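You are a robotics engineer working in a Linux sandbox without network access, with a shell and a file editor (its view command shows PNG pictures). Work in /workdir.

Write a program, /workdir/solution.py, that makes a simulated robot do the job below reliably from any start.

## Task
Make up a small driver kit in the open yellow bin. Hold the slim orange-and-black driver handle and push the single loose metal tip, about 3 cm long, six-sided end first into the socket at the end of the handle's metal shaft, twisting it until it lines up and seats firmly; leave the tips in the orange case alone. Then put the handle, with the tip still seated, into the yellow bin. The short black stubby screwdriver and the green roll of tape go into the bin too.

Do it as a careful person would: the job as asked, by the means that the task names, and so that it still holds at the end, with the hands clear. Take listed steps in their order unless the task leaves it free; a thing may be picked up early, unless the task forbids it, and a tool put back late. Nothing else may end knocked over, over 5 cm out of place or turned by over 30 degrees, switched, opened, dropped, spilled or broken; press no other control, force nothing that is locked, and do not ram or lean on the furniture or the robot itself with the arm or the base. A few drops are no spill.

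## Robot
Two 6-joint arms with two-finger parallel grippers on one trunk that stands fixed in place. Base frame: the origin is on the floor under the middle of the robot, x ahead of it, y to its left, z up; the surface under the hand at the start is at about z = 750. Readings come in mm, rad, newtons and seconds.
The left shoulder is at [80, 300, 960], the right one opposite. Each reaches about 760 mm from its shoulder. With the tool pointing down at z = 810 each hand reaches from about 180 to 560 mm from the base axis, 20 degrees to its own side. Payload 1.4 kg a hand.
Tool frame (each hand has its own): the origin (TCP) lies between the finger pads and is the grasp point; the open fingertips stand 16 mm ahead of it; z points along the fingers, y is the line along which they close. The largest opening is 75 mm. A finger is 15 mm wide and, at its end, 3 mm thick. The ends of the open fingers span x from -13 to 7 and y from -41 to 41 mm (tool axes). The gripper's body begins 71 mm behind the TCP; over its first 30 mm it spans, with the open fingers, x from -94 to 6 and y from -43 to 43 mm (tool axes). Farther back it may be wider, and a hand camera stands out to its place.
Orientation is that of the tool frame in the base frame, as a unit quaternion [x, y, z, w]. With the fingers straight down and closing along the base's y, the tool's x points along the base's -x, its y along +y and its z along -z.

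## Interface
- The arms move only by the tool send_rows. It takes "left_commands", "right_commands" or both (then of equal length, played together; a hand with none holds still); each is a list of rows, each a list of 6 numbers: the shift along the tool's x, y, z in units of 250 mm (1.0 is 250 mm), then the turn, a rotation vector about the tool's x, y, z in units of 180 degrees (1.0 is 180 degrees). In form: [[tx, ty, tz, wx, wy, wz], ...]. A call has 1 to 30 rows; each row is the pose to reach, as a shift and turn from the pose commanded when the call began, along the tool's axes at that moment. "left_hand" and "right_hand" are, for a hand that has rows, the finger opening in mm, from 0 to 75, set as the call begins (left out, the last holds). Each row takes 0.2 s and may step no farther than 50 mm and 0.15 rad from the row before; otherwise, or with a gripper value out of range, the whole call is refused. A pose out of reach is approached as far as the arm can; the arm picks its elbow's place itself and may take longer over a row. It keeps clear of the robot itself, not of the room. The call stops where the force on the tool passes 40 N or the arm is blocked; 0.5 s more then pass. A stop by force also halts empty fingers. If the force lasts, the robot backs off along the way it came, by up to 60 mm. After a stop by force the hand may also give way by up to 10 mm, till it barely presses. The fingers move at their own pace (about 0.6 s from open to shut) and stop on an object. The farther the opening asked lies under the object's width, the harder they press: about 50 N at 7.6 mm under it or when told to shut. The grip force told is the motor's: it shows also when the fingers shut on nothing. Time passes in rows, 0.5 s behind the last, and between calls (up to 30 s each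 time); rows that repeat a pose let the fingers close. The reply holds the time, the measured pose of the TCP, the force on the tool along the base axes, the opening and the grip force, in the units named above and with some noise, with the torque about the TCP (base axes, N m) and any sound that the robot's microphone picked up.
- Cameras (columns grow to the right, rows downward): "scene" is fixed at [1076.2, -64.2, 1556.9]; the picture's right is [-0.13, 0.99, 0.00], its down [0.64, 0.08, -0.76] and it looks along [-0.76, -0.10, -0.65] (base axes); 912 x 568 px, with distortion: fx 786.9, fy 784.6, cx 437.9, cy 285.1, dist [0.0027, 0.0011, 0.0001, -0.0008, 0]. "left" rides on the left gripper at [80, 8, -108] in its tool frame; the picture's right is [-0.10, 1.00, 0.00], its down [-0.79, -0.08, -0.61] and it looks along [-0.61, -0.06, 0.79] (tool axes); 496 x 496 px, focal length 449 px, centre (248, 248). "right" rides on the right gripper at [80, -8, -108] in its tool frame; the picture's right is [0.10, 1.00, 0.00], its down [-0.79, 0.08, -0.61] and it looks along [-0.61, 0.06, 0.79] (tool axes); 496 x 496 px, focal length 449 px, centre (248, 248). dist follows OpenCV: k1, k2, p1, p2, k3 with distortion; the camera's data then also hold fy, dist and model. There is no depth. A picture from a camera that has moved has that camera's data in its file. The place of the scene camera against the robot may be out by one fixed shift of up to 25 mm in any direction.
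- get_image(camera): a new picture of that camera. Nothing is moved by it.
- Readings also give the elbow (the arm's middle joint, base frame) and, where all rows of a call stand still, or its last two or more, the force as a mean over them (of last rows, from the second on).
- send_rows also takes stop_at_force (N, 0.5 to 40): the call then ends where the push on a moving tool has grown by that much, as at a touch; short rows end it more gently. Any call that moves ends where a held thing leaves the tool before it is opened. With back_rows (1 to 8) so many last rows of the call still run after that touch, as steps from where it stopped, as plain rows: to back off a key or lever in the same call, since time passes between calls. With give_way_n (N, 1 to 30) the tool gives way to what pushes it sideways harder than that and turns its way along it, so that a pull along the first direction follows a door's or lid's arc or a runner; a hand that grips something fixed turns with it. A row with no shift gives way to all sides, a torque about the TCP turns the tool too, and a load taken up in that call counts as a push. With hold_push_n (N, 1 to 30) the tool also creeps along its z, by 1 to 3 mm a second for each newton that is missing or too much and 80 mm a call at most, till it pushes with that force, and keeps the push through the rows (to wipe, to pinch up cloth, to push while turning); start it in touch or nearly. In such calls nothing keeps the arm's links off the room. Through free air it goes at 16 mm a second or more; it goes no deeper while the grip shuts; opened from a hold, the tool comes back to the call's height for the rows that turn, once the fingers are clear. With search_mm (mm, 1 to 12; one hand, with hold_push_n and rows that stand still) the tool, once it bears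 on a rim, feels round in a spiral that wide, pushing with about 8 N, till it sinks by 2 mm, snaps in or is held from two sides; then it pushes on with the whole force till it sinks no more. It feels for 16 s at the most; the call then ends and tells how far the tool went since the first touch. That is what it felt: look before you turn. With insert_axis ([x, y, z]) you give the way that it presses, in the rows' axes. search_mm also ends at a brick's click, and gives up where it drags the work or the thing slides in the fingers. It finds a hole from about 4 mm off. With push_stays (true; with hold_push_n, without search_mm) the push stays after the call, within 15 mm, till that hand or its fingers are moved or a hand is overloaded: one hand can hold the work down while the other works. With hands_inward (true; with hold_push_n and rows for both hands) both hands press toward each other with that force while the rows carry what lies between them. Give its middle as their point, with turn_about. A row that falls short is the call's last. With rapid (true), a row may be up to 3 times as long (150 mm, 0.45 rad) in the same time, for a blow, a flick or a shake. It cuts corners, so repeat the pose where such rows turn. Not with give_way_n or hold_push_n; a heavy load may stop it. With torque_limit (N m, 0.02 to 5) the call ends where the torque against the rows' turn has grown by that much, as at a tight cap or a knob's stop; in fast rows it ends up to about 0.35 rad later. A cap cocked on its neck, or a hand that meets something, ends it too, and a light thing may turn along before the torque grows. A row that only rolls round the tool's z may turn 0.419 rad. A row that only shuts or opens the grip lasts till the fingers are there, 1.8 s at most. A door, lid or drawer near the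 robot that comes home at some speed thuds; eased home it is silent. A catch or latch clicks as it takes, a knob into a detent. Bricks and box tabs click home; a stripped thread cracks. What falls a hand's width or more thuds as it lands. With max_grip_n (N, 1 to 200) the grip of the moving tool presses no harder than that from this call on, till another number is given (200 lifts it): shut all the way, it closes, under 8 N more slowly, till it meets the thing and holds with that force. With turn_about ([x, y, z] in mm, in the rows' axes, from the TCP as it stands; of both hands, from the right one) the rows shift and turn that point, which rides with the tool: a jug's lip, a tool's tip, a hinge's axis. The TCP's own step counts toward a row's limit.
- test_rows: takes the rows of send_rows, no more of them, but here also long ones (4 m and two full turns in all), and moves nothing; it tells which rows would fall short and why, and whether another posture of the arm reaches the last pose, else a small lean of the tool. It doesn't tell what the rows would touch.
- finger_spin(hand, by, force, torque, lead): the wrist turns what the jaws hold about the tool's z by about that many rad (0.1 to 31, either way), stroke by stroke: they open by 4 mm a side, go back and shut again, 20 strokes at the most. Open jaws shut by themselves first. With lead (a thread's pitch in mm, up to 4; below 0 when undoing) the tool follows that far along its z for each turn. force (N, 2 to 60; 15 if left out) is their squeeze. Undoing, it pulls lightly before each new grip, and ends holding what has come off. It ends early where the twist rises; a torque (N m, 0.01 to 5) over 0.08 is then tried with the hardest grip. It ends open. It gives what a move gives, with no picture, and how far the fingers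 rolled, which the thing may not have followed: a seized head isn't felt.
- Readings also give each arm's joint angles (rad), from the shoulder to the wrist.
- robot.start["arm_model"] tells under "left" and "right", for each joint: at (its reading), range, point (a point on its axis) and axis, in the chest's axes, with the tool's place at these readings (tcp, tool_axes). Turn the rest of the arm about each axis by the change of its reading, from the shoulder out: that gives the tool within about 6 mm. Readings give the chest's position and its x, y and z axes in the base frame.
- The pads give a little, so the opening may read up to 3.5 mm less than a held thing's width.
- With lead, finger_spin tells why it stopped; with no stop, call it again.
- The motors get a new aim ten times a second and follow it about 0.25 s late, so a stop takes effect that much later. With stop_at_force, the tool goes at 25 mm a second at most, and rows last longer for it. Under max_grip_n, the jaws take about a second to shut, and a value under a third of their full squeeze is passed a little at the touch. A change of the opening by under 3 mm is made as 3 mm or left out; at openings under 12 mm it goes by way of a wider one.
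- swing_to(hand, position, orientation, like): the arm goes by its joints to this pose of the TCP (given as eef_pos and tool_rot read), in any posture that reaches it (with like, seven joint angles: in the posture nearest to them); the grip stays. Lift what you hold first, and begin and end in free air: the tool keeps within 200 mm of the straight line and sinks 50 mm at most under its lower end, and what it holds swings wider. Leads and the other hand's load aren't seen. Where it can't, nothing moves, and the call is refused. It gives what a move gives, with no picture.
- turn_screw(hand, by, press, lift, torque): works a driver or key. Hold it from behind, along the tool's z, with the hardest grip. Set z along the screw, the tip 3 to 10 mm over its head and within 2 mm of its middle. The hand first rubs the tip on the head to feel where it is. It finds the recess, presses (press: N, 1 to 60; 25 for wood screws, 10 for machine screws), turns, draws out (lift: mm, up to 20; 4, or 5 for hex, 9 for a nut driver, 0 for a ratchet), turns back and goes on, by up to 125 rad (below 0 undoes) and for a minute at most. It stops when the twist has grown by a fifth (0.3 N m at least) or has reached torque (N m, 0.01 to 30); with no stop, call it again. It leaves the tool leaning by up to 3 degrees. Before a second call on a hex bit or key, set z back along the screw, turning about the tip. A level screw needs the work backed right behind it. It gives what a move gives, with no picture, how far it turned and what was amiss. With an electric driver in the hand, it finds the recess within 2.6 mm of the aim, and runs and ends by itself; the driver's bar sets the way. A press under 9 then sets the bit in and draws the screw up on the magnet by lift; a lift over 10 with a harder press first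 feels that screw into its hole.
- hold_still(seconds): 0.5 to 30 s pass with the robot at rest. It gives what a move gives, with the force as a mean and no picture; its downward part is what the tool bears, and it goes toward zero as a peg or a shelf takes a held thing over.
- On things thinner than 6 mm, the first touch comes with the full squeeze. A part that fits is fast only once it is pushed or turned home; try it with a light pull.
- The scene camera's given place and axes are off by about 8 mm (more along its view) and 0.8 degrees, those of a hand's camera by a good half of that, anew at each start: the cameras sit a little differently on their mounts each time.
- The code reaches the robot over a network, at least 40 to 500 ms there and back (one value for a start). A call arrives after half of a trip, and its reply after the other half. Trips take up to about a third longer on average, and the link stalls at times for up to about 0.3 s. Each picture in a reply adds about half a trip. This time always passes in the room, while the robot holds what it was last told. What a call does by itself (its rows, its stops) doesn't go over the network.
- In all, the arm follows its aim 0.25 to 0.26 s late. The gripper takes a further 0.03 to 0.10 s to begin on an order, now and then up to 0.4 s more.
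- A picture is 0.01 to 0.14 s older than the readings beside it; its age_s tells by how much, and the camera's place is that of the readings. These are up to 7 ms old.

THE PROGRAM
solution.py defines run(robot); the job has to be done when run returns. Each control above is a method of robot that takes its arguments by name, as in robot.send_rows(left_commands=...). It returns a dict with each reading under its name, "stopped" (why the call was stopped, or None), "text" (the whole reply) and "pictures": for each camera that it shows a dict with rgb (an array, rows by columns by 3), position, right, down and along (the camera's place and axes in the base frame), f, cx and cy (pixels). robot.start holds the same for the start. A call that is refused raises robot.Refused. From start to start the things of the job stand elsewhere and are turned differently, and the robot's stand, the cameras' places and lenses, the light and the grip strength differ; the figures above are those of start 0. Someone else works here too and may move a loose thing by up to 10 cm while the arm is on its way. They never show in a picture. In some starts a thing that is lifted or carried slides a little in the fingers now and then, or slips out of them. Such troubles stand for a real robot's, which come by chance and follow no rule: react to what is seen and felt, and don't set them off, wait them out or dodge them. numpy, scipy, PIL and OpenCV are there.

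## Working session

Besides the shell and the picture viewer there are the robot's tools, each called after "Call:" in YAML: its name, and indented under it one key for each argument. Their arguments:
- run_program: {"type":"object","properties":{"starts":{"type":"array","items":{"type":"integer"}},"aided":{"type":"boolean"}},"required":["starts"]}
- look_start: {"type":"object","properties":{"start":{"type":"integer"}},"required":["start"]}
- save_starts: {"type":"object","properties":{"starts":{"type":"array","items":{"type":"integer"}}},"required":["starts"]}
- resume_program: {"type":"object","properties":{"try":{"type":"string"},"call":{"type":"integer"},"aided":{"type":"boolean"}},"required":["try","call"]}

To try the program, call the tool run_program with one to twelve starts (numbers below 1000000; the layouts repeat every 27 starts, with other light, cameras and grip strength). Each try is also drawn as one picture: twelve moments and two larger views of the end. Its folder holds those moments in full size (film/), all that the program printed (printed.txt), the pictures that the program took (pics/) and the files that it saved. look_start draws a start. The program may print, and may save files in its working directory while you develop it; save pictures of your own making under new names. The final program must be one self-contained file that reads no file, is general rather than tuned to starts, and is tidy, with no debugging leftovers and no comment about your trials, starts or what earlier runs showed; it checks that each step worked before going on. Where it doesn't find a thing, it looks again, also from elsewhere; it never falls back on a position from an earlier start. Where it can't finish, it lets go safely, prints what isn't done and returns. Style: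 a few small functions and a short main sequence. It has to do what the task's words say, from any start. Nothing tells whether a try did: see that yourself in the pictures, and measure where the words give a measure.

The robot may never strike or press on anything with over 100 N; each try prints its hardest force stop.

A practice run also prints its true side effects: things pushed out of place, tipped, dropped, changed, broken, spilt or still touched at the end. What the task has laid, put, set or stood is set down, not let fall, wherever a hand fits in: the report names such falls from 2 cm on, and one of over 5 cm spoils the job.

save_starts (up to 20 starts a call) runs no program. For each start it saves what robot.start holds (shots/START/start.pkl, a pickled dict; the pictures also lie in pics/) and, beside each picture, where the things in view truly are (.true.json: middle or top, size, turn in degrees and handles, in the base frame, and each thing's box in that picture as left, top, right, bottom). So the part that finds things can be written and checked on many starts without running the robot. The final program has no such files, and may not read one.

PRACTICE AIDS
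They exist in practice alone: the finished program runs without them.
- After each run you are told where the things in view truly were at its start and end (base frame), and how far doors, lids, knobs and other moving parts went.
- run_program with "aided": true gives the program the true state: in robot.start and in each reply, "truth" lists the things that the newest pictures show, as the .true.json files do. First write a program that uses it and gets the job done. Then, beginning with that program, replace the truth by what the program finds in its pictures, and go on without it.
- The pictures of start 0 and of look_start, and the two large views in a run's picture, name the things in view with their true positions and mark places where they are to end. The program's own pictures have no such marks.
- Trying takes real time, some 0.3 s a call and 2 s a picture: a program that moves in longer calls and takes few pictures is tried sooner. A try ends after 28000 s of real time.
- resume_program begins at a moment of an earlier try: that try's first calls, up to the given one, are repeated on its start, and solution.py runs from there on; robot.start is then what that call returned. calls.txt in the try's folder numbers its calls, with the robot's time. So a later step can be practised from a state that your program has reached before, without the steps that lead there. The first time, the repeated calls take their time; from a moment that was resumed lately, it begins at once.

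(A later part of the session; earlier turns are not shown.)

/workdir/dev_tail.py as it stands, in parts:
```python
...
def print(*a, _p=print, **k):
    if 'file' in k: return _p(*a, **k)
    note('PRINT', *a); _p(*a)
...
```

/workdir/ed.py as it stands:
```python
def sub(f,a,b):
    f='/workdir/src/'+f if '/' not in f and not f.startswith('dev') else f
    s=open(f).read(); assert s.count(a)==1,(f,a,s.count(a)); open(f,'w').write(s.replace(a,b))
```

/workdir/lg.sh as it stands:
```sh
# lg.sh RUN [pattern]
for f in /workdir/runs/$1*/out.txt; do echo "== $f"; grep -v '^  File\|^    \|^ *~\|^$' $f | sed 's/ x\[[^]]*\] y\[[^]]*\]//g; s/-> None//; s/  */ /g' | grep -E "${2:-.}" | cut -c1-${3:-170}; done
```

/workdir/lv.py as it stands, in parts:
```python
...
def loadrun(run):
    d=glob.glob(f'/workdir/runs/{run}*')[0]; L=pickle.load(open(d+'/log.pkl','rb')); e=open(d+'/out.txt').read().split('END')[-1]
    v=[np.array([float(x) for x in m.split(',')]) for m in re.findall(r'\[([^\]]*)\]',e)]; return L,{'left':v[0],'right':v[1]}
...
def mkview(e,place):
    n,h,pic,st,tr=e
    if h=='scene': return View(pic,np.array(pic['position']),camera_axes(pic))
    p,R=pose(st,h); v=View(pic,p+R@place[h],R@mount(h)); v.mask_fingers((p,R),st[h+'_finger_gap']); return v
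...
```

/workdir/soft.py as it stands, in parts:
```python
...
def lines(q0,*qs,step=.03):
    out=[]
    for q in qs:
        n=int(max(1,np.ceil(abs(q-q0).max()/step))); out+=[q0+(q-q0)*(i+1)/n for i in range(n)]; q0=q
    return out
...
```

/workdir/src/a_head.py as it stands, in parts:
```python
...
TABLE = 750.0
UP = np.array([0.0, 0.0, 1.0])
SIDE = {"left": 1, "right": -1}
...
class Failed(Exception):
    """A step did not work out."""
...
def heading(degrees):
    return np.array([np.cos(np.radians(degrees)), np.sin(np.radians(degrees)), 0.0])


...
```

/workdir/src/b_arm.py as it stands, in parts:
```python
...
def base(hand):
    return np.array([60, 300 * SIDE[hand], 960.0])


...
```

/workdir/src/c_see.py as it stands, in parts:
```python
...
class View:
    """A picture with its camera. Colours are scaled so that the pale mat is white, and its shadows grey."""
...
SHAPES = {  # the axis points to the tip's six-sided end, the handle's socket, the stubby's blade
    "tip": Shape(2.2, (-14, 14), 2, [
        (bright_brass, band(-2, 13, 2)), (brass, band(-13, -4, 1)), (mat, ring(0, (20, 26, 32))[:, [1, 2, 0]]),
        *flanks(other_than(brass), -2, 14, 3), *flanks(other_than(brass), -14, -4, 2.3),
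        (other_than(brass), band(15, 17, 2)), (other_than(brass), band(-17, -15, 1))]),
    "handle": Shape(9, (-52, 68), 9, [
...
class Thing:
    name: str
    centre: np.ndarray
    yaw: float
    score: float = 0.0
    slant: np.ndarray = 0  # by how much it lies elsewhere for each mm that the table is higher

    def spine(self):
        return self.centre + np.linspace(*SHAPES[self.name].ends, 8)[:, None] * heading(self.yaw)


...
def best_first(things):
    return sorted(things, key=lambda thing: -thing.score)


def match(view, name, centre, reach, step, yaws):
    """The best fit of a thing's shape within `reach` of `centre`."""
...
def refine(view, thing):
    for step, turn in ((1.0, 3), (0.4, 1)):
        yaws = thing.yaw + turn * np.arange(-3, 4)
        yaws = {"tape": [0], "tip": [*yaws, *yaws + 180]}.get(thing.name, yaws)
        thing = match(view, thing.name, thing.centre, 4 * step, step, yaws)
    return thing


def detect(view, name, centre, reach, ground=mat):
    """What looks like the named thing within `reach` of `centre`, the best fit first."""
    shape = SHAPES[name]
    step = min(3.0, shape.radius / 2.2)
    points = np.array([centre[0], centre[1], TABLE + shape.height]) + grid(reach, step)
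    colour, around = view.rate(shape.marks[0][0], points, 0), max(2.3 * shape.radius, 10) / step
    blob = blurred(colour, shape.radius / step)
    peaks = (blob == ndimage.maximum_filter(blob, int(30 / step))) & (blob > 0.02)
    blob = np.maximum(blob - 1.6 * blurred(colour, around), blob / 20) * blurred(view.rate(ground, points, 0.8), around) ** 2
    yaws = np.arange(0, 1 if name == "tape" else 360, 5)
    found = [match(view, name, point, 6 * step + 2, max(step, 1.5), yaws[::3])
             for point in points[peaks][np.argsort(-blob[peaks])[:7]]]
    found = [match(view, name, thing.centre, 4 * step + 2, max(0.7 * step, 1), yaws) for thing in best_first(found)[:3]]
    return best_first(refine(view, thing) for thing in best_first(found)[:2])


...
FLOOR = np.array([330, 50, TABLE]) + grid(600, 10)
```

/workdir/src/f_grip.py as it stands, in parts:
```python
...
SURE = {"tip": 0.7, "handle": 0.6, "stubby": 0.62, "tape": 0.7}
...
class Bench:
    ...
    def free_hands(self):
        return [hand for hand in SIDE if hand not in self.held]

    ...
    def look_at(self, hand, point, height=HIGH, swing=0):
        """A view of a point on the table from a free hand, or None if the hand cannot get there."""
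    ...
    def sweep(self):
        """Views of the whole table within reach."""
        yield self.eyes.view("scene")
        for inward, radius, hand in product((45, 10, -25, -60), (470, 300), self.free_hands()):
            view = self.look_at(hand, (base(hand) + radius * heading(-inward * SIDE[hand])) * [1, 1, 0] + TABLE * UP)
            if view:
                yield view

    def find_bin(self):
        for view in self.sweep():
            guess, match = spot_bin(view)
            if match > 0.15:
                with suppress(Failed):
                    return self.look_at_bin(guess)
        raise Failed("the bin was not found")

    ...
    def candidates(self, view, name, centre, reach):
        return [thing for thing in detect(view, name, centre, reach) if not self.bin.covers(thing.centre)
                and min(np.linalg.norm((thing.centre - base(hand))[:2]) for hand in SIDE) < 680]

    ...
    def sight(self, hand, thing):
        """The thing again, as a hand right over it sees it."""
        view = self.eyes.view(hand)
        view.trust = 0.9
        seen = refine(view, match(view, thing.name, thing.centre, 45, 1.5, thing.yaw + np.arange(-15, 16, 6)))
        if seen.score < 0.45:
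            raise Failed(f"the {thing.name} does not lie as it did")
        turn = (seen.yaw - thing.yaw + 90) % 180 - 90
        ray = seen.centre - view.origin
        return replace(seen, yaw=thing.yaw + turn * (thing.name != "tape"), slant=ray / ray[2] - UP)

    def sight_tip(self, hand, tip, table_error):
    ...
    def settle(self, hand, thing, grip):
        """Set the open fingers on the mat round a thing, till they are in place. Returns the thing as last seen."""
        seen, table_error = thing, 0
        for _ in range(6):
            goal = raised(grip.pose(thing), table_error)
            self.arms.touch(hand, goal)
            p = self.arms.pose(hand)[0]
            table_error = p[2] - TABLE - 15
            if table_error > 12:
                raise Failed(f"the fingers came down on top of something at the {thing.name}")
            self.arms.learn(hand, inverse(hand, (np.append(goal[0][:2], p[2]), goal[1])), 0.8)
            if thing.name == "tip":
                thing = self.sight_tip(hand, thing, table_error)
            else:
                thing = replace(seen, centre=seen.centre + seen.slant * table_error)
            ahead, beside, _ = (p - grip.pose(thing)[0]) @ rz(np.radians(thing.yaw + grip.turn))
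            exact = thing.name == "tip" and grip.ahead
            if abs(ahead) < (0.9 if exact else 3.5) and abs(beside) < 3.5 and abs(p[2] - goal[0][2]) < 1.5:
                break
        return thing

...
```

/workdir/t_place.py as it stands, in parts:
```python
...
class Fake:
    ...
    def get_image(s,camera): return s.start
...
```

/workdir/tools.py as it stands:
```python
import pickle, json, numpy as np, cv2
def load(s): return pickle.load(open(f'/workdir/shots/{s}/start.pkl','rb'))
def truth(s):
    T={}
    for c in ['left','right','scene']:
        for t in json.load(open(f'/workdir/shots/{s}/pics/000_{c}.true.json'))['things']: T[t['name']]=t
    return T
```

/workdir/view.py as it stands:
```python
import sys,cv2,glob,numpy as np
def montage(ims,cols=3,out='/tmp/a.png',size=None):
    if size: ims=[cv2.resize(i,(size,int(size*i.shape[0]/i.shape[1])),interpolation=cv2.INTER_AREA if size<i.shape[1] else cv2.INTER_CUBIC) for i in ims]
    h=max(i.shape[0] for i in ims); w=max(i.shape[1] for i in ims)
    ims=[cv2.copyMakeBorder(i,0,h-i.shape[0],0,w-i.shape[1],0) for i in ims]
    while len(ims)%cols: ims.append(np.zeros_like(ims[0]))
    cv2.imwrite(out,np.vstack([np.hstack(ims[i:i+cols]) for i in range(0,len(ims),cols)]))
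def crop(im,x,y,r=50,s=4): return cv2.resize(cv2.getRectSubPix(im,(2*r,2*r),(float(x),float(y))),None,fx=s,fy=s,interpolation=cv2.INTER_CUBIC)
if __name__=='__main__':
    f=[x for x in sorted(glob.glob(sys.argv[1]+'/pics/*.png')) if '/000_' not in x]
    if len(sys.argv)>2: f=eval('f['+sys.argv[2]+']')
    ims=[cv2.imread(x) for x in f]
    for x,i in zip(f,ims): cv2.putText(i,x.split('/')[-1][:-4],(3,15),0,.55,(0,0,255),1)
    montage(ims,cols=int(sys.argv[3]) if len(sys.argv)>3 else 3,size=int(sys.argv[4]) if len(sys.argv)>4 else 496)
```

```bash
cd /workdir && sh lg.sh 067_start157 'approach|pick|touch|sight|!!|put|lay_down|PRINT' 150 | sed -n '1,200p' | grep -v 'sight_tip' | tail -62; cat runs/067_start157/printed.txt | tail -20
```

```text
 [345] sight right stubby[309.2 167.6] 197 s0.94 -> stubby[312. 201.6] 206 s0.71 
 [347] sight right stubby[312. 201.6] 206 s0.71 -> stubby[311.3 200.5] 203 s0.82 
[347] pick right stubby[311.3 200.5] 203 s0.82 G(0,-28,5.6,0,0)
 [349] touch right [306.1 198.3 765. ] -> True [ 1.8 3.4 13.1]
 [349] !! pick Failed('the fingers came down on top of something at the stubby')
[349] PRINT Setback: the fingers came down on top of something at the stubby.
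[367] approach right stubby[309.8 167.2] 197 s0.94 G(0,-28,5.6,0,0)
 [372] sight right stubby[309.8 167.2] 197 s0.94 -> stubby[309.8 201.9] 204 s0.72 
 [374] sight right stubby[309.8 201.9] 204 s0.72 -> stubby[310.9 200.8] 202 s0.81 
[374] pick right stubby[310.9 200.8] 202 s0.81 G(0,-28,5.6,0,0)
 [376] touch right [305.7 198.7 765. ] -> True [-1.2 1.2 12.3]
 [376] !! pick Failed('the fingers came down on top of something at the stubby')
[376] PRINT Setback: the fingers came down on top of something at the stubby.
[401] approach left stubby[310.6 166.9] 196 s0.94 G(0,0,0.0,0,0)
 [405] sight left stubby[310.6 166.9] 196 s0.94 -> stubby[307. 168.3] 197 s0.88 
[405] pick left stubby[307. 168.3] 197 s0.88 G(0,0,0.0,0,0)
 [406] touch left [307. 168.3 765. ] -> False [0.4 0.7 0.5]
[408] lay_down left right (G(0,-28,5.6,0,0))
 [420] put left [300. 170. 765.] 14
 [424] touch left [300. 170. 765.] -9 -> True [2.4 0.3 0.4]
[439] approach left stubby[304.5 166.6] 195 s0.95 G(0,0,0.0,0,0)
 [443] sight left stubby[304.5 166.6] 195 s0.95 -> stubby[301.1 168.4] 196 s0.86 
[443] pick left stubby[301.1 168.4] 196 s0.86 G(0,0,0.0,0,0)
 [444] touch left [301.1 168.4 765. ] -> False [-0.8 -0.7 0.3]
[446] lay_down left right (G(0,-28,5.6,0,0))
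 [458] put left [300. 170. 765.] 14
 [462] touch left [300. 170. 765.] -9 -> True [0.8 1.2 0.3]
[476] approach right stubby[329.2 155.3] 194 s0.98 G(0,-28,5.6,0,0)
 [481] !! sight Failed('the stubby does not lie as it did')
[481] PRINT Setback: the stubby does not lie as it did.
[494] PRINT Not done: the stubby is not in the bin.
[504] approach left tape[368.1 271.9] 0 s0.99 G(90,0,0.0,-24,0)
 [508] sight left tape[368.1 271.9] 0 s0.99 -> tape[371.5 267.4] 0 s0.87 
[508] pick left tape[371.5 267.4] 0 s0.87 G(90,0,0.0,-24,0)
 [510] touch left [395.5 267.4 765. ] -> True [0.2 0.6 4.2]
 [511] touch left [396.5 269.9 769.2] -> False [-0.8 -1.1 0.6]
[513] lay_down left right list24
 [522] put left [341.6 35.4 765. ] 14
 [527] touch left [341.6 35.4 765. ] -9 -> True [ 0.3 -0.8 8.3]
[542] approach right tape[375.8 17.4] 0 s0.75 G(150,-28,5.6,-24,0)
 [547] sight right tape[375.8 17.4] 0 s0.75 -> tape[368.8 54.4] 0 s0.91 
 [549] sight right tape[368.8 54.4] 0 s0.91 -> tape[364.7 53.4] 0 s0.82 
[549] pick right tape[364.7 53.4] 0 s0.82 G(150,-28,5.6,-24,0)
 [551] touch right [371.9 77. 765. ] -> True [ 3. 2.1 17.1]
 [551] !! pick Failed('the fingers came down on top of something at the tape')
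[551] PRINT Setback: the fingers came down on top of something at the tape.
[571] approach right tape[372.8 15.8] 0 s0.75 G(150,-28,5.6,-24,0)
 [576] sight right tape[372.8 15.8] 0 s0.75 -> tape[369.1 54.3] 0 s0.85 
 [578] sight right tape[369.1 54.3] 0 s0.85 -> tape[365. 54.5] 0 s0.85 
[578] pick right tape[365. 54.5] 0 s0.85 G(150,-28,5.6,-24,0)
 [580] touch right [372.2 78.1 765. ] -> True [ 2.2 0.4 16.6]
 [580] !! pick Failed('the fingers came down on top of something at the tape')
[580] PRINT Setback: the fingers came down on top of something at the tape.
[606] approach right tape[373.6 16. ] 0 s0.75 G(150,-28,5.6,-24,0)
 [611] sight right tape[373.6 16. ] 0 s0.75 -> tape[370.2 54.3] 0 s0.90 
 [613] sight right tape[370.2 54.3] 0 s0.90 -> tape[365.2 54.3] 0 s0.84 
[613] pick right tape[365.2 54.3] 0 s0.84 G(150,-28,5.6,-24,0)
 [615] touch right [372.4 77.9 765. ] -> True [ 2.9 1.3 17.4]
 [615] !! pick Failed('the fingers came down on top of something at the tape')
[615] PRINT Setback: the fingers came down on top of something at the tape.
[628] PRINT Not done: the tape is not in the bin.
[628] PRINT Not done: the tip is not seated in the handle.
Setback: the handle was not found.
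Setback: the handle was not found.
Setback: the handle was not found.
Not done: the handle is not in the bin.
Setback: the fingers came down on top of something at the stubby.
Setback: the fingers came down on top of something at the stubby.
Setback: the stubby does not lie as it did.
Not done: the stubby is not in the bin.
Setback: the fingers came down on top of something at the tape.
Setback: the fingers came down on top of something at the tape.
Setback: the fingers came down on top of something at the tape.
Not done: the tape is not in the bin.
Not done: the tip is not seated in the handle.
```

```bash
cd /workdir && cat > /tmp/g7.py <<'E'
from lv import *
import time
H=(-6,0,6,12,18)
for d in sorted(glob.glob('runs/06[567]*')+glob.glob('runs/061_start1[01][29]')):
    log=re.sub(' +',' ',open(d+'/out.txt').read()); lines=log.split('\n'); L,place=loadrun(d[5:]); E={e[0]:e for e in L if e[1]!='geo'}; cur=None; seenf=set(); print(d)
    for i,l in enumerate(lines):
        m=re.match(r' ?\[(\d+)\] approach (\w+) (\w+)\[ *(\S+) +(\S+) *\] (\S+) .*G\((\S+?),(\S+?),',l)
        if not m: continue
        name,c,yaw,pitch=m[3],np.array([float(m[4]),float(m[5]),750+SHAPES[m[3]].height]),float(m[6]),float(m[8])
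        n=None; felt=None
        for l2 in lines[i+1:i+14]:
            m2=re.match(r' ?\[(\d+)\] (!! )?sight[ ]',l2)
            if m2: n=int(m2[1])
            m2=re.match(r' ?\[\d+\] touch (\w+) \[ *(\S+) +(\S+) +(\S+) *\].*\[ *(\S+) +(\S+) +(\S+) *\]$',l2)
            if m2: felt=round(float(m2[4])+float(m2[7])-765)
            if 'set_gap' in l2 or '!!' in l2: break
        key=(m[2],name,pitch,felt)
        if n is None or key in seenf: continue
        seenf.add(key); v=mkview(E[n],place); v.trust=.9; t0=time.time()
        F=[refine(v,match(v,name,c+dz*UP,40,2,yaw+np.arange(-15,16,6) if name!='tape' else [0])) for dz in H]
        s=np.array([f.score for f in F]); b=F[s.argmax()]
        print(f' {m[2][0]} {name[:3]} p{pitch:.0f} felt {felt}',(s*100).astype(int),H[s.argmax()],(b.centre-c)[:2].round(),round((b.yaw-yaw+180)%360-180),f'{time.time()-t0:.0f}s',flush=True)
E
PYTHONPATH=$PYTHONPATH:. python /tmp/g7.py
```

```text
runs/061_start109
 l han p-20 felt 6 [72 83 91 74 57] 6 [-5. -0.] -1 2s
 r tip p0 felt 3 [65 86 95 94 91] 6 [-1.  1.] -1 3s
 r tip p0 felt 0 [67 87 93 92 87] 6 [-2.  4.] -1 3s
 r han p0 felt 4 [80 84 82 77 62] 0 [-2. -7.] 0 2s
 l stu p0 felt 1 [100  97  84  47  25] -6 [ 2. -1.] 2 2s
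 r stu p0 felt 8 [83 92 92 89 75] 0 [-1. 21.] -1 2s
 r tap p-20 felt 8 [66 83 87 76 65] 6 [-4.  2.] 0 0s
runs/061_start112
 l han p-20 felt 8 [66 75 87 74 58] 6 [-4.  4.] 1 3s
 r tip p0 felt 1 [79 94 95 94 89] 6 [0. 1.] 1 5s
 r han p0 felt 2 [87 89 85 74 60] 0 [ 2. -5.] 1 3s
 l stu p0 felt 1 [88 86 79 62 47] -6 [3. 2.] 2 3s
 r stu p0 felt 6 [90 91 90 84 74] 0 [-2. 18.] 5 4s
 r tap p-20 felt 4 [81 92 76 70 61] 0 [-3. -4.] 0 0s
runs/065_start103
 l han p20 felt -2 [97 93 79 71 62] -6 [-11.  -2.] 1 4s
 l han p-20 felt 6 [78 86 93 78 61] 6 [-3. -5.] 0 5s
 r tip p0 felt 7 [59 82 95 97 94] 12 [-1. -5.] 2 6s
 r han p-40 felt None [16 26 48 61 61] 12 [-15.  27.] 7 3s
 l stu p20 felt 1 [88 87 78 60 48] -6 [ 5. -2.] -4 3s
 r stu p-45 felt None [31 34 47 54 22] 12 [-14.  19.] 7 3s
 r tap p-40 felt 6 [85 86 75 68 63] 0 [ 3. -3.] 0 0s
 l tap p0 felt 6 [46 46 70 67 63] 6 [ -4. -45.] 0 0s
 l tap p0 felt 7 [80 86 79 72 65] 0 [11. -6.] 0 0s
runs/065_start113
 l han p-20 felt -3 [86 75 54 41 27] -6 [ 4. -4.] 0 3s
 r tip p0 felt 2 [60 79 88 89 85] 12 [-6.  4.] 2 4s
 r han p0 felt 2 [90 86 82 76 68] -6 [-6. -7.] 1 3s
 l stu p0 felt 1 [71 47 29 21 22] -6 [ 2. -3.] 2 3s
 r stu p0 felt 4 [87 88 86 81 72] 0 [ 4. -1.] 5 3s
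 l tap p0 felt 1 [90 79 70 65 58] -6 [3. 3.] 0 0s
 r tap p-20 felt 5 [72 89 78 69 60] 0 [  3. -13.] 0 0s
runs/066_start114
 l han p-20 felt 1 [88 90 69 51 37] 0 [3. 1.] -1 3s
 r tip p0 felt 3 [85 96 97 93 90] 6 [2. 1.] 0 5s
 r han p0 felt 2 [84 81 77 68 61] -6 [ 7. -3.] 0 3s
 l stu p0 felt None [ 8  9 23 19 23] 18 [-33.   8.] 17 3s
 l stu p0 felt 1 [96 74 46 23 10] -6 [2. 2.] 1 3s
 r stu p0 felt 3 [91 90 85 69 46] -6 [5. 6.] 5 3s
 r tap p-20 felt 3 [87 82 72 62 55] -6 [ 8. -7.] 0 0s
runs/066_start130
 l han p20 felt -2 [95 91 81 76 67] -6 [-8. -6.] -1 3s
 r tip p0 felt 7 [69 90 97 98 91] 12 [-2. -6.] 1 4s
 l han p-20 felt 5 [83 87 95 76 59] 6 [-13.   1.] 1 2s
 l stu p20 felt 1 [73 63 51 43 45] -6 [ 1. -8.] 4 3s
 r stu p-28 felt 11 [35 83 86 81 59] 6 [-9. 36.] 10 2s
 l tap p0 felt 6 [43 43 43 43 43] -6 [19. 18.] 0 0s
 r tap p-28 felt 9 [68 84 77 65 58] 0 [-9. 32.] 0 0s
runs/067_start115
 r han p-20 felt 1 [93 91 70 50 37] -6 [ 1. 26.] 0 2s
 l han p-20 felt 12 [82 87 93 98 77] 12 [ -6. -12.] 1 3s
 r tip p0 felt 0 [88 97 96 92 87] 0 [1. 3.] 0 3s
 r tip p0 felt 1 [79 95 97 95 88] 6 [ 0. -2.] -1 3s
 r han p-10 felt 2 [80 74 71 65 61] -6 [ 3. -3.] -2 2s
 l stu p-35 felt None [39 36 69 81 69] 12 [-21.   5.] -4 2s
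 r tap p-28 felt 1 [92 80 70 57 51] -6 [ 4. -4.] 0 0s
runs/067_start157
 r tip p0 felt 7 [50 75 95 98 96] 12 [-8. 34.] 3 4s
 l stu p20 felt 1 [64 71 71 66 56] 6 [  4. -14.] 1 3s
 r stu p-28 felt 13 [27 78 89 87 77] 6 [-4. 30.] 7 3s
 r stu p-28 felt 12 [30 78 87 84 71] 6 [-6. 31.] 6 3s
 l stu p0 felt 0 [88 88 81 69 55] -6 [-1.  2.] 2 3s
 r stu p-28 felt None [ 3 21 34 62 79] 18 [38. -7.] 2 3s
 l tap p0 felt 5 [86 86 75 67 62] 0 [ 3. -5.] 0 0s
 r tap p-28 felt 17 [68 81 78 67 54] 0 [-11.  36.] 0 0s
```

```bash
cd /workdir && sed -n '549,553p' runs/067_start157/calls.txt | cut -c1-150; cat > solution.py <<'E'
import numpy as np, cv2
def run(robot):
    for cam in ('right','scene'):
        r=robot.get_image(camera=cam); cv2.imwrite(f'x_{cam}.png', r['pictures'][cam]['rgb'][...,::-1])
    print(robot.start['right_eef_pos'], robot.start['right_tool_rot'])
E
```

```text
549 915.4 s get_image
550 920.2 s send_rows
551 921.1 s send_rows
552 922.0 s send_rows
553 922.9 s swing_to
```

Call:
resume_program:
  try: "067_start157"
  call: 551

```text
start 157: the program ran to its end; ended at 922 s after 2 calls; force stops 0; side effects: tape is still touched; picture: runs/068_start157/film.png
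truly, at the start (base frame, mm): bit handle middle [226.0, 297.0, 759.0], turned -45.0 degrees; parts bin middle [555.0, 21.0, 816.0], turned 136.0 degrees; insulating tape middle [366.0, 272.0, 759.0], turned 56.0 degrees; stubby screwdriver middle [73.0, 477.0, 766.0], turned -57.0 degrees; laptop bottom shell middle [529.0, 434.0, 775.0], turned 135.0 degrees; laptop display middle [550.0, 435.0, 758.0], turned 135.0 degrees; tweezers middle [214.0, 505.0, 754.0], turned 135.0 degrees; soldering iron cord middle [713.0, 251.0, 778.0]; display hinge rail middle [711.0, 336.0, 754.0], turned -138.0 degrees; disc drive tray middle [733.0, 233.0, 764.0], slid to 0.0 (shut 0.0, open 95.0); disc drive middle [743.0, 238.0, 765.0], turned 142.0 degrees; palm rest middle [752.0, 241.0, 756.0], turned 135.0 degrees
truly, at the end (base frame, mm): bit handle middle [226.0, 297.0, 759.0], turned -45.0 degrees; parts bin middle [560.0, 27.0, 818.0], turned 137.0 degrees; insulating tape middle [364.0, 38.0, 759.0], turned -160.0 degrees; stubby screwdriver middle [372.0, 123.0, 766.0], turned -159.0 degrees; T10 star bit middle [338.0, 94.0, 752.0], turned 132.0 degrees; tweezers middle [214.0, 505.0, 754.0], turned 135.0 degrees; laptop bottom shell middle [529.0, 434.0, 775.0], turned 135.0 degrees; laptop display middle [550.0, 435.0, 758.0], turned 135.0 degrees; soldering iron cord middle [715.0, 254.0, 780.0]; soldering iron plug middle [767.0, 32.0, 807.0], turned 135.0 degrees; disc drive tray middle [733.0, 233.0, 764.0], slid to 0.0 (shut 0.0, open 95.0); disc drive middle [743.0, 238.0, 765.0], turned 142.0 degrees; palm rest middle [752.0, 241.0, 756.0], turned 135.0 degrees; display hinge rail middle [711.0, 336.0, 754.0], turned -138.0 degrees
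truly, parts that move: disc drive tray slides from 0 (shut) to 95 (open) mm: 0 at the start, 0 to 0 on the way, 0 at the end
[374.7, 79.0, 782.1] [0.248, 0.937, -0.058, 0.24]
```

```bash
cd /workdir && python - <<'E'
from view import *
a=cv2.imread('runs/068_start157/x_right.png'); b=cv2.imread('runs/068_start157/x_scene.png')
montage([a,cv2.resize(b[120:440,300:780],(744,496))],2)
E
```

```text
(no output)
```

View /tmp/a.png

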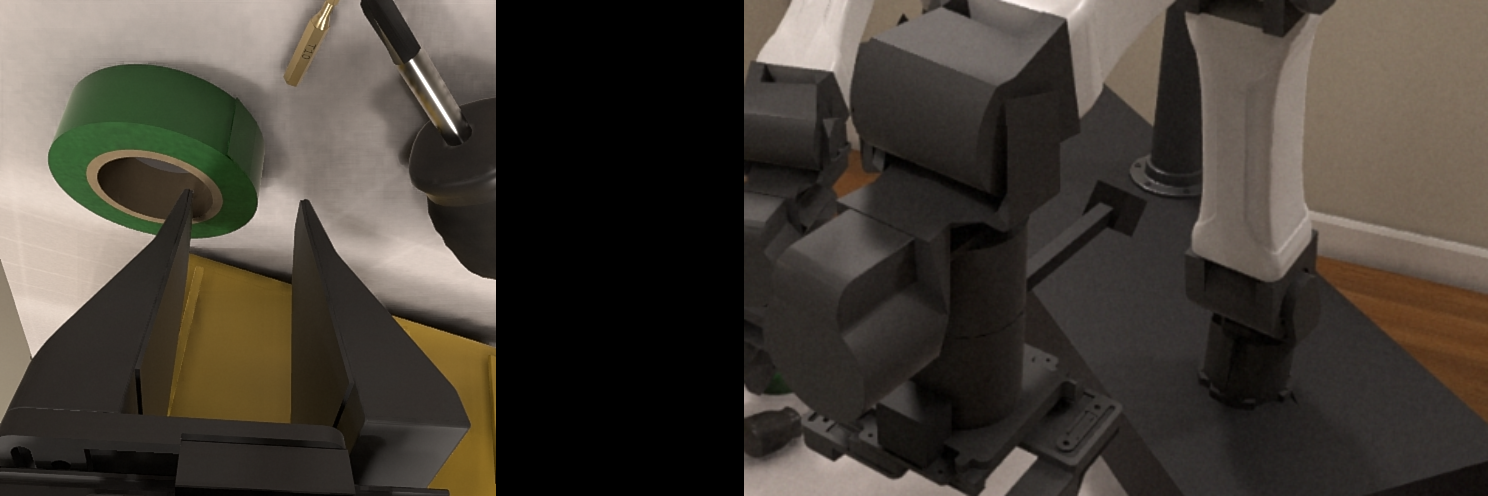

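```bash
cd /workdir && python - <<'E'
import json,glob
seen=set()
for f in sorted(glob.glob('shots/*/pics/*scene*.true.json'))[:40]:
    for t in (lambda j: j if isinstance(j,list) else j.get('things',j))(json.load(open(f))):
        if t['name'] in ('insulating tape','stubby screwdriver','bit handle','T10 star bit'):
            k=(t['name'],str(t.get('size')))
            if k not in seen: seen.add(k); print(k, list(t.keys()))
E
cat t_hand.py | head -30
```

```text
('bit handle', '[18.0, 18.0, 104.0]') ['name', 'centre', 'size', 'yaw', 'tilt', 'foot_top_z', 'box']
('insulating tape', '[62.0, 62.0, 19.0]') ['name', 'centre', 'size', 'yaw', 'tilt', 'foot_top_z', 'box']
('stubby screwdriver', '[95.0, 36.0, 33.0]') ['name', 'centre', 'size', 'yaw', 'tilt', 'foot_top_z', 'handles', 'box']
('T10 star bit', '[4.0, 5.0, 28.0]') ['name', 'centre', 'size', 'yaw', 'tilt', 'foot_top_z', 'box']
import pickle,sys,time; sys.path.insert(0,'/workdir')
from tools import *
for f in ('a_head','c_see'): exec(open(f'/workdir/src/{f}.py').read())
np.set_printoptions(precision=0,suppress=True,linewidth=200)
N={'tip':'T10 star bit','handle':'bit handle','stubby':'stubby screwdriver','tape':'insulating tape'}
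def mount(h):
    s=SIDE[h]; a=unit([-.6095,-.06*s,.7905]); r=unit(np.cross(a,[0,0,1.]))
    r=r*np.sign(r[1]); return np.array([79.5,8.0*s,-108.0]),np.c_[r,np.cross(a,r),a]
def hv(h,rep,st):
    p,R=np.array(st[h+'_eef_pos']),Rotation.from_quat(st[h+'_tool_rot']).as_matrix(); o,A=mount(h)
    v=View(rep['pictures'][h],p+R@o,R@A); v.mask_fingers((p,R),st[h+'_finger_gap']); return v
if __name__=='__main__':
  for s in (1,6,10,13,22):
    L=pickle.load(open(f'runs/019_start{s}/log.pkl','rb')); T={}
    for h,rep,st in L: T.update({t['name']:t for t in rep['truth']})
    for k,(h,rep,st) in enumerate(L):
        if h=='scene': continue
        v=hv(h,rep,st); o=[]
        for n in N:
            ts=detect(v,n,np.array(st[h+'_eef_pos']),300); t=(ts+[Thing(n,np.zeros(3),0)])[0]
            c=np.array(T[N[n]]['centre'])
            if n=='stubby': c=c-25*heading(T[N[n]]['yaw'])
            vis=v.rate(lambda c:np.ones(c.shape[:2]),c[None,None],0)[0,0]
            ty={'tip':T[N[n]]['yaw']+180,'handle':T[N[n]]['yaw']-90,'stubby':T[N[n]]['yaw'],'tape':0}[n]
            e=np.linalg.norm(t.centre[:2]-c[:2])
            o.append((f'{n[:2]} {t.score:.2f} e{e:3.0f} a{(t.yaw-ty+180)%360-180:5.0f}' if e<50 else f'{n[:2]} ({t.score:.2f})'+(' MISS' if vis else '')).ljust(20))
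        print(s,k,h[0],*o,flush=True)
```

```bash
cd /workdir && cat > /tmp/e.py <<'E'
from ed import sub
sub('c_see.py','''yaws[::3])''','''yaws[::2])''')
sub('c_see.py','''best_first(found)[:3]]''','''best_first(found)[:4]]''')
sub('c_see.py','''    slant: np.ndarray = 0  # by how much it lies elsewhere for each mm that the table is higher
''','''    rise: float = 0.0  # by how much the table is taken to be higher than an arm reads it
    slant: np.ndarray = 0  # by how much the thing lies elsewhere for each mm more of that
''')
sub('f_grip.py','''        """The thing again, as a hand right over it sees it."""
        view = self.eyes.view(hand)
        view.trust = 0.9
        seen = refine(view, match(view, thing.name, thing.centre, 45, 1.5, thing.yaw + np.arange(-15, 16, 6)))
        if seen.score < 0.45:
            raise Failed(f"the {thing.name} does not lie as it did")
        turn = (seen.yaw - thing.yaw + 90) % 180 - 90
        ray = seen.centre - view.origin
        return replace(seen, yaw=thing.yaw + turn * (thing.name != "tape"), slant=ray / ray[2] - UP)
''','''        """The thing again, as a hand right over it sees it. The larger things show by their size how high they lie."""
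        view, name = self.eyes.view(hand), thing.name
        view.trust = 0.9
        rises, yaws = (0,) if name == "tip" else (-6, 0, 6, 12, 18), thing.yaw + np.arange(-15, 16, 6)
        fits = [refine(view, match(view, name, thing.centre + rise * UP, 46, 2, yaws)) for rise in rises]
        seen = best_first(fits)[0]
        if seen.score < 0.45:
            raise Failed(f"the {name} does not lie as it did")
        rise = np.average(rises, weights=[(fit.score / seen.score) ** 12 for fit in fits]) + 2.5
        ray = (seen.centre - view.origin) / (seen.centre - view.origin)[2]
        centre = seen.centre + ray * (thing.centre[2] + rise - seen.centre[2]) - rise * UP
        turn = (seen.yaw - thing.yaw + 90) % 180 - 90
        return Thing(name, centre, thing.yaw + turn * (name != "tape"), seen.score, rise, ray - UP)
''')
sub('f_grip.py','''            if table_error > 12:''','''            if table_error > max(seen.rise, 2) + 11:''')
sub('f_grip.py','''seen.centre + seen.slant * table_error)''','''seen.centre + seen.slant * (table_error - 2 - seen.rise))''')
E
PYTHONPATH=$PYTHONPATH:. python /tmp/e.py; ls shots | sort -n | tr '\n' ' '; (python t_scene.py "list(range(1001,1021))" > /tmp/s1.txt &  python t_scene.py "[s for s in range(0,40) if __import__('os').path.exists(f'shots/{s}')]" > /tmp/s2.txt; wait); cat /tmp/s1.txt /tmp/s2.txt | awk '{print}' | grep -E '\*|st 0\.[0-5]|ha 0\.[0-5]|ta 0\.[0-5]|ti 0\.[0-4]' | cut -c1-140
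```

```text
0 1 2 3 4 5 6 7 8 9 10 11 12 13 14 15 16 17 18 19 20 21 22 23 24 25 26 27 28 29 30 31 32 33 34 35 36 37 38 39 1001 1002 1003 1004 1005 1006 1007 1008 1009 1010 1011 1012 1013 1014 1015 1016 1017 1018 1019 1020 
Still running in the background as job /tmp/bash_jobs.1000/ad8c0f17469b (pid 12745).
```

```bash
cd /workdir && sh lg.sh 067_start157 'candidates handle|find handle' 130 | head -24; python lv.py 067_start157 10 75
```

```text
== /workdir/runs/067_start157/out.txt
[13] find handle
 [14] candidates handle [330. 50. 750.] 520 -> (handle[264.7 313.9] 39 s0.27, handle[-189. 505.3] 3 s0.14) 
 [21] candidates handle [330. 50. 750.] 520 -> (handle[ 347.1 -112.8] 47 s0.17, handle[ 365.5 -136.5] 43 s0.17) 
 [29] candidates handle [330. 50. 750.] 520 -> (handle[ 373.8 -108.9] 97 s0.19, handle[275. -11.6] 355 s0.18) 
 [37] candidates handle [330. 50. 750.] 520 -> (handle[178.5 -52.5] 138 s0.18, handle[252.2 -20.8] 45 s0.18) 
 [45] candidates handle [330. 50. 750.] 520 -> (handle[189.5 58.3] 130 s0.19, handle[195.7 -7.8] 208 s0.16) 
 [49] candidates handle [330. 50. 750.] 520 -> () 
 [53] candidates handle [330. 50. 750.] 520 -> (handle[ 458.2 -366.6] 133 s0.09) 
 [57] candidates handle [330. 50. 750.] 520 -> (handle[267.4 349.3] 293 s0.11) 
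 [61] candidates handle [330. 50. 750.] 520 -> (handle[ 241.5 -100.8] 272 s0.18, handle[ 240.4 -245.2] 330 s0.17) 
 [65] candidates handle [330. 50. 750.] 520 -> (handle[664.7 547.7] 352 s0.12) 
 [69] candidates handle [330. 50. 750.] 520 -> (handle[ 415.9 -339.2] 55 s0.07, handle[ 570.2 -442. ] 177 s0.06) 
 [73] candidates handle [330. 50. 750.] 520 -> (handle[235.4 355.6] 320 s0.11) 
 [77] candidates handle [330. 50. 750.] 520 -> (handle[ 239.1 -352.3] 292 s0.14, handle[ 405.5 -241. ] 348 s0.10) 
 [81] candidates handle [330. 50. 750.] 520 -> () 
 [85] candidates handle [330. 50. 750.] 520 -> () 
 [89] candidates handle [330. 50. 750.] 520 -> () 
 [93] candidates handle [330. 50. 750.] 520 -> (handle[ 345.3 -435.4] 291 s0.15, handle[ 246.4 -404.4] 223 s0.06) 
[126] find handle
 [127] candidates handle [330. 50. 750.] 520 -> (handle[265.6 317. ] 37 s0.28, handle[ -3.5 553.2] 192 s0.07) 
 [137] candidates handle [330. 50. 750.] 520 -> (handle[ 450.5 -210.3] 89 s0.15, handle[ 375.7 -146.6] 40 s0.14) 
 [141] candidates handle [330. 50. 750.] 520 -> (handle[173.7 -54.7] 129 s0.20, handle[259.9 -33.7] 42 s0.16) 
 [145] candidates handle [330. 50. 750.] 520 -> () 
```

View /tmp/a.png

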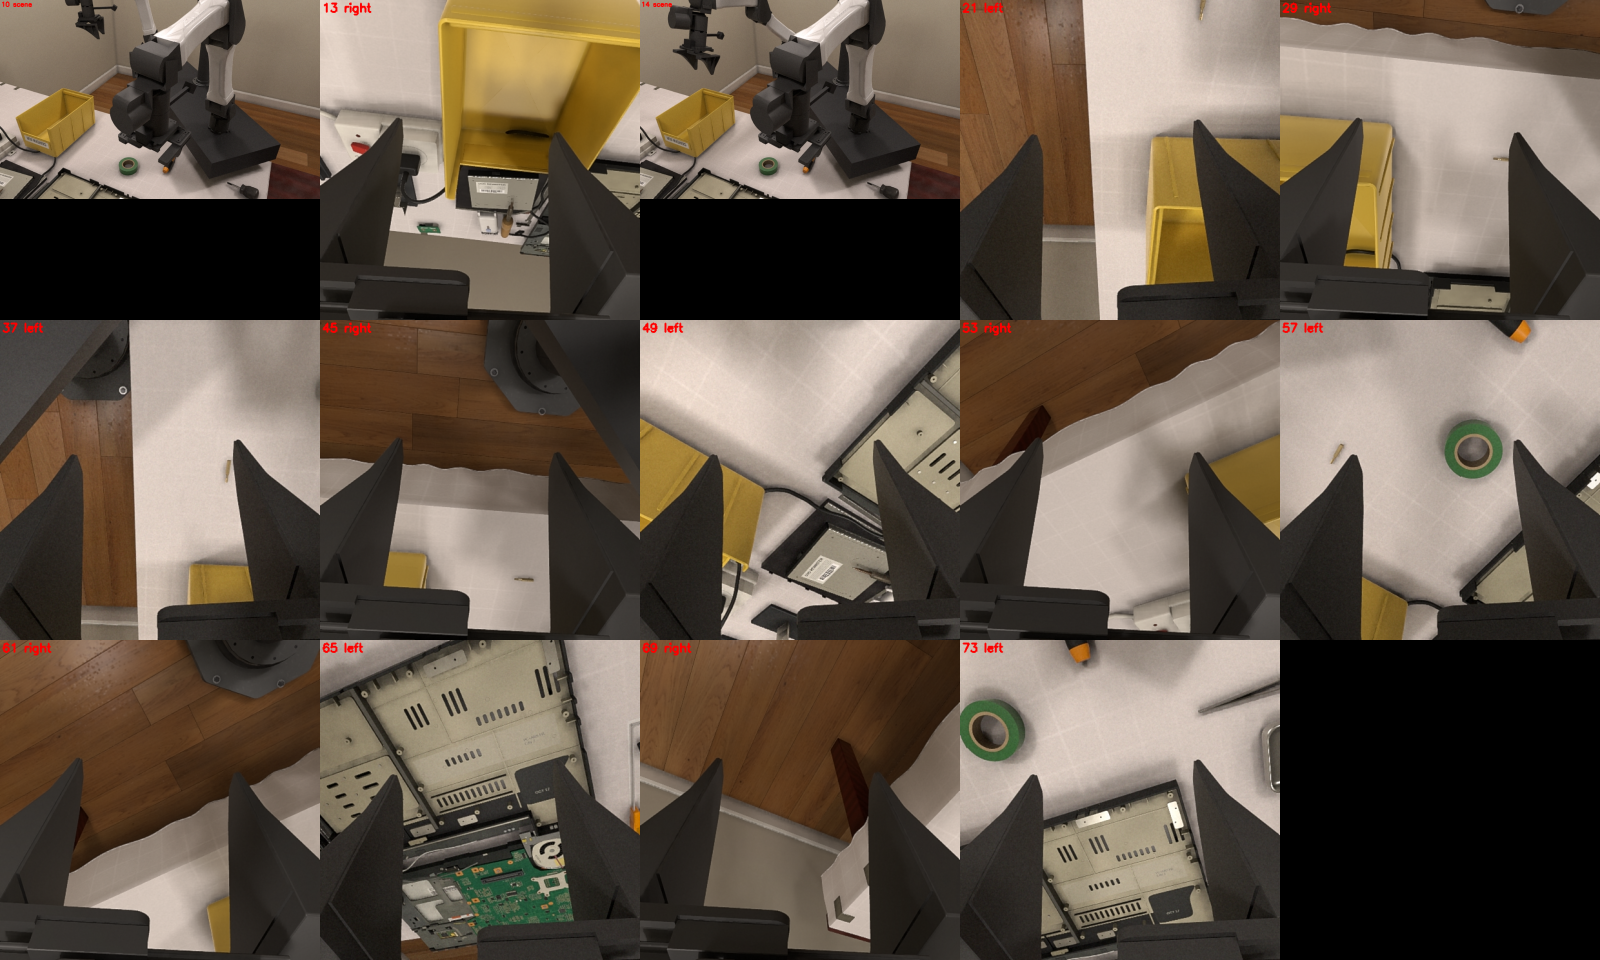

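```bash
cd /workdir && cat > /tmp/e.py <<'E'
from ed import sub
sub('f_grip.py','''        """Views of the whole table within reach."""
        yield self.eyes.view("scene")
        for inward, radius, hand in product((45, 10, -25, -60), (470, 300), self.free_hands()):
            view = self.look_at(hand, (base(hand) + radius * heading(-inward * SIDE[hand])) * [1, 1, 0] + TABLE * UP)
            if view:
                yield view
''','''        """Views of the whole table within reach, from the hands and past them from the scene camera."""
        yield self.eyes.view("scene")
        for radius, inward, hand in product((280, 500), (45, -60, 20, -5, -30), self.free_hands()):
            view = self.look_at(hand, (base(hand) + radius * heading(-inward * SIDE[hand])) * [1, 1, 0] + TABLE * UP)
            if view:
                yield from (view, self.eyes.view("scene"))
''')
sub('f_grip.py','''        for view in self.sweep():
            found = self.candidates(view, name, FLOOR.mean((0, 1)), 520)
            yield from (thing for thing in found if thing.score > 0.6 * SURE[name])
''','''        tried = []
        for view in self.sweep():
            for thing in self.candidates(view, name, FLOOR.mean((0, 1)), 520):
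                to_beat = [old.score + 0.1 for old in tried if np.linalg.norm(old.centre - thing.centre) < 25]
                if thing.score > max(to_beat, default=0.6 * SURE[name]):
                    tried.append(thing)
                    yield thing
''')
E
PYTHONPATH=$PYTHONPATH:. python /tmp/e.py; sleep 200; wc -l /tmp/s1.txt /tmp/s2.txt; cat /tmp/s1.txt /tmp/s2.txt | grep -E '\*|st 0\.[0-5]|ha 0\.[0-5]|ta 0\.[0-5]|ti 0\.[0-4]' | cut -c1-140
```

```text
  20 /tmp/s1.txt
  40 /tmp/s2.txt
  60 total
1010 ti 0.31 0.24 e 264 a -110* ha 0.81 0.26 e  38 a    0  st 0.96 0.25 e  38 a    1  ta 0.98 0.42 e  38 a    0  16.3
1011 ti 0.47 0.37 e   5 a -180  ha 0.71 0.20 e   2 a   -1  st 0.83 0.16 e   6 a   10  ta 0.92 0.32 e   4 a    0  14.3
1019 ti 0.67 0.23 e  44 a    1  ha 0.80 0.19 e  36 a    1  st 0.44 0.31 e 607 a -132* ta 0.95 0.00 e  41 a    0  15.8
3 ti 0.48 0.40 e  34 a  176  ha 0.75 0.21 e  34 a   -2  st 0.89 0.22 e  35 a   -7  ta 0.97 0.33 e  33 a    0  14.5
11 ti 0.42 0.39 e  36 a -179  ha 0.84 0.22 e  40 a    0  st 0.95 0.34 e  38 a    3  ta 0.99 0.39 e  38 a    0  13.5
13 ti 0.49 0.43 e   2 a  178  ha 0.82 0.14 e   4 a    0  st 0.99 0.41 e   2 a   -3  ta 0.96 0.00 e   6 a    0  17.8
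19 ti 0.60 0.25 e  26 a  179  ha 0.75 0.19 e  29 a   -1  st 0.49 0.25 e  35 a    5  ta 0.97 0.37 e  27 a    0  19.9
23 ti 0.68 0.40 e  16 a -180  ha 0.35 0.29 e  10 a    3  st 0.97 0.24 e  14 a    3  ta 0.98 0.00 e  16 a    0  18.4
25 ti 0.50 0.30 e  36 a  178  ha 0.75 0.14 e  39 a    0  st 0.47 0.17 e  40 a    4  ta 0.95 0.00 e  38 a    0  19.6
37 ti 0.64 0.37 e  38 a  179  ha 0.69 0.35 e  37 a    1  st 0.58 0.26 e  43 a   -5  ta 0.97 0.00 e  36 a    0  16.9
39 ti 0.55 0.36 e  21 a    0  ha 0.84 0.12 e  24 a   -1  st 0.37 0.29 e 710 a   95* ta 0.95 0.40 e  22 a    0  20.0
```

```bash
cd /workdir && cat > /tmp/g8.py <<'E'
from lv import *
from tools import load,truth
N={'tip':'T10 star bit','handle':'bit handle','stubby':'stubby screwdriver','tape':'insulating tape'}; ims=[]
for s,n in ((1010,'tip'),(1019,'stubby'),(39,'stubby'),(19,'stubby'),(25,'stubby'),(37,'stubby'),(23,'handle'),(11,'tip')):
    p=load(s)['pictures']['scene']; T=truth(s)[N[n]]; v=View(p,p['position'],np.c_[p['right'],p['down'],p['along']])
    b=T['box']; im=crop(np.ascontiguousarray(p['rgb'][...,::-1]),(b[0]+b[2])/2,(b[1]+b[3])/2,50,4); cv2.putText(im,f'{s} {n}',(2,14),0,.5,(0,0,255),1); ims.append(im)
montage(ims,4)
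E
PYTHONPATH=$PYTHONPATH:. python /tmp/g8.py
```

```text
Traceback (most recent call last):
  File "/tmp/g8.py", line 6, in <module>
    b=T['box']; im=crop(np.ascontiguousarray(p['rgb'][...,::-1]),(b[0]+b[2])/2,(b[1]+b[3])/2,50,4); cv2.putText(im,f'{s} {n}',(2,14),0,.5,(0,0,255),1); ims.append(im)
      ~^^^^^^^
KeyError: 'box'
```

View /tmp/a.png

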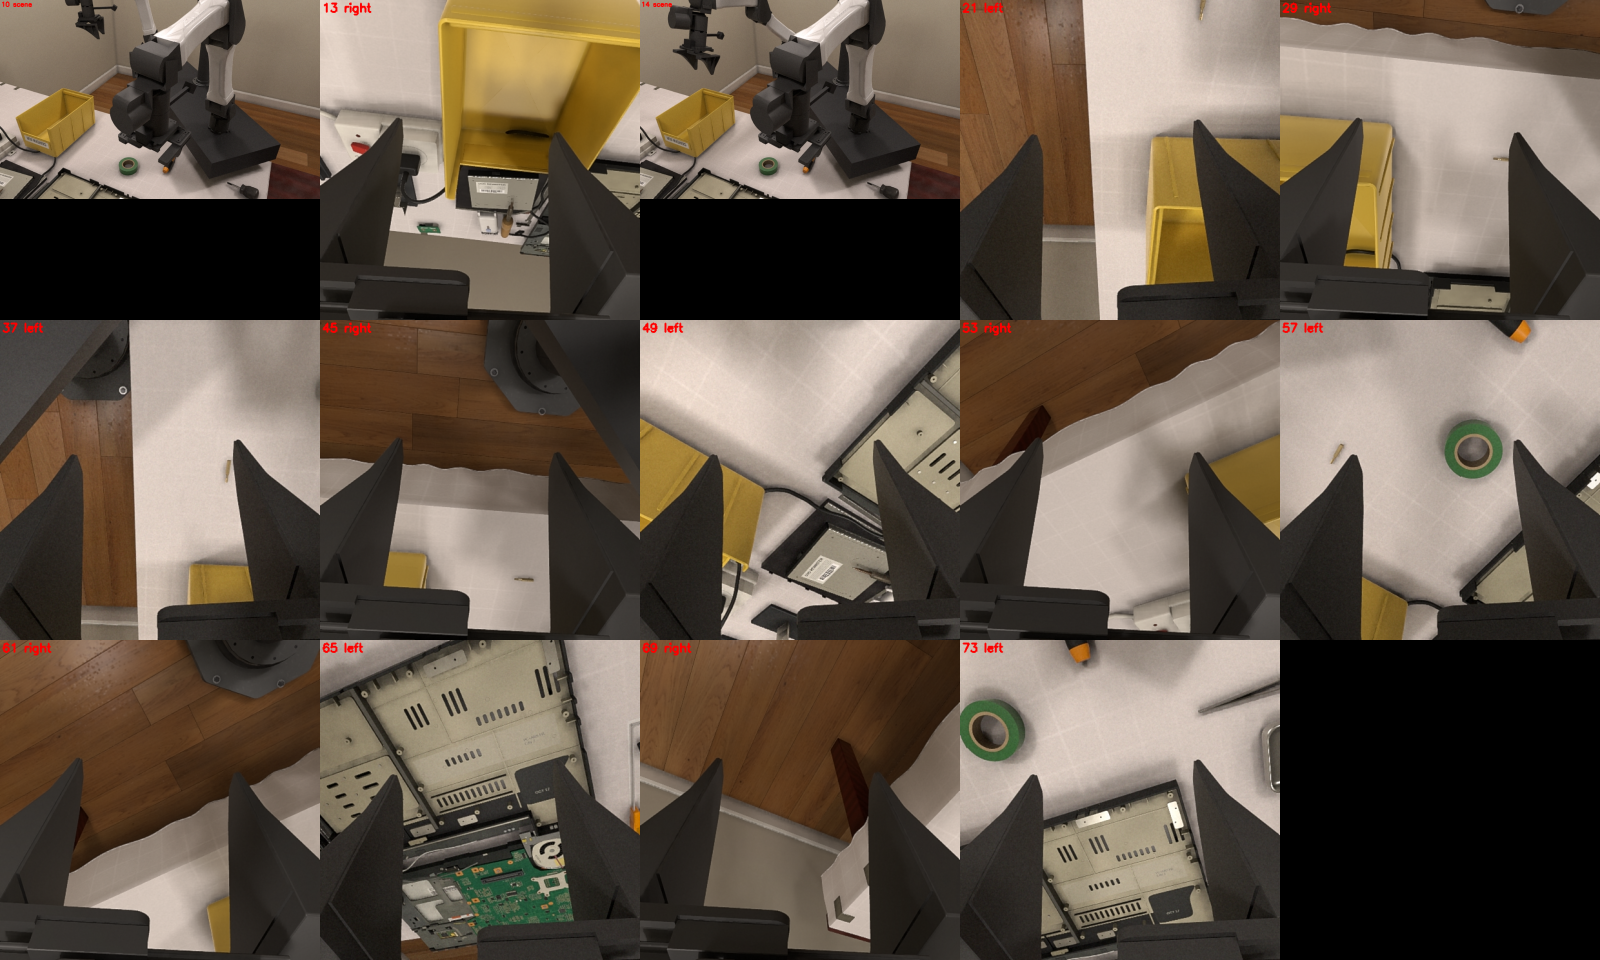

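```bash
cd /workdir && sed -i "s/b=T\['box'\]; im=crop(np.ascontiguousarray(p\['rgb'\]\[...,::-1\]),(b\[0\]+b\[2\])\/2,(b\[1\]+b\[3\])\/2,50,4)/b=v.pixel(np.array([T['centre']]))[0]; im=crop(np.ascontiguousarray(p['rgb'][...,::-1]),*b,66,3)/" /tmp/g8.py && PYTHONPATH=$PYTHONPATH:. python /tmp/g8.py && echo ok
```

```text
ok
```

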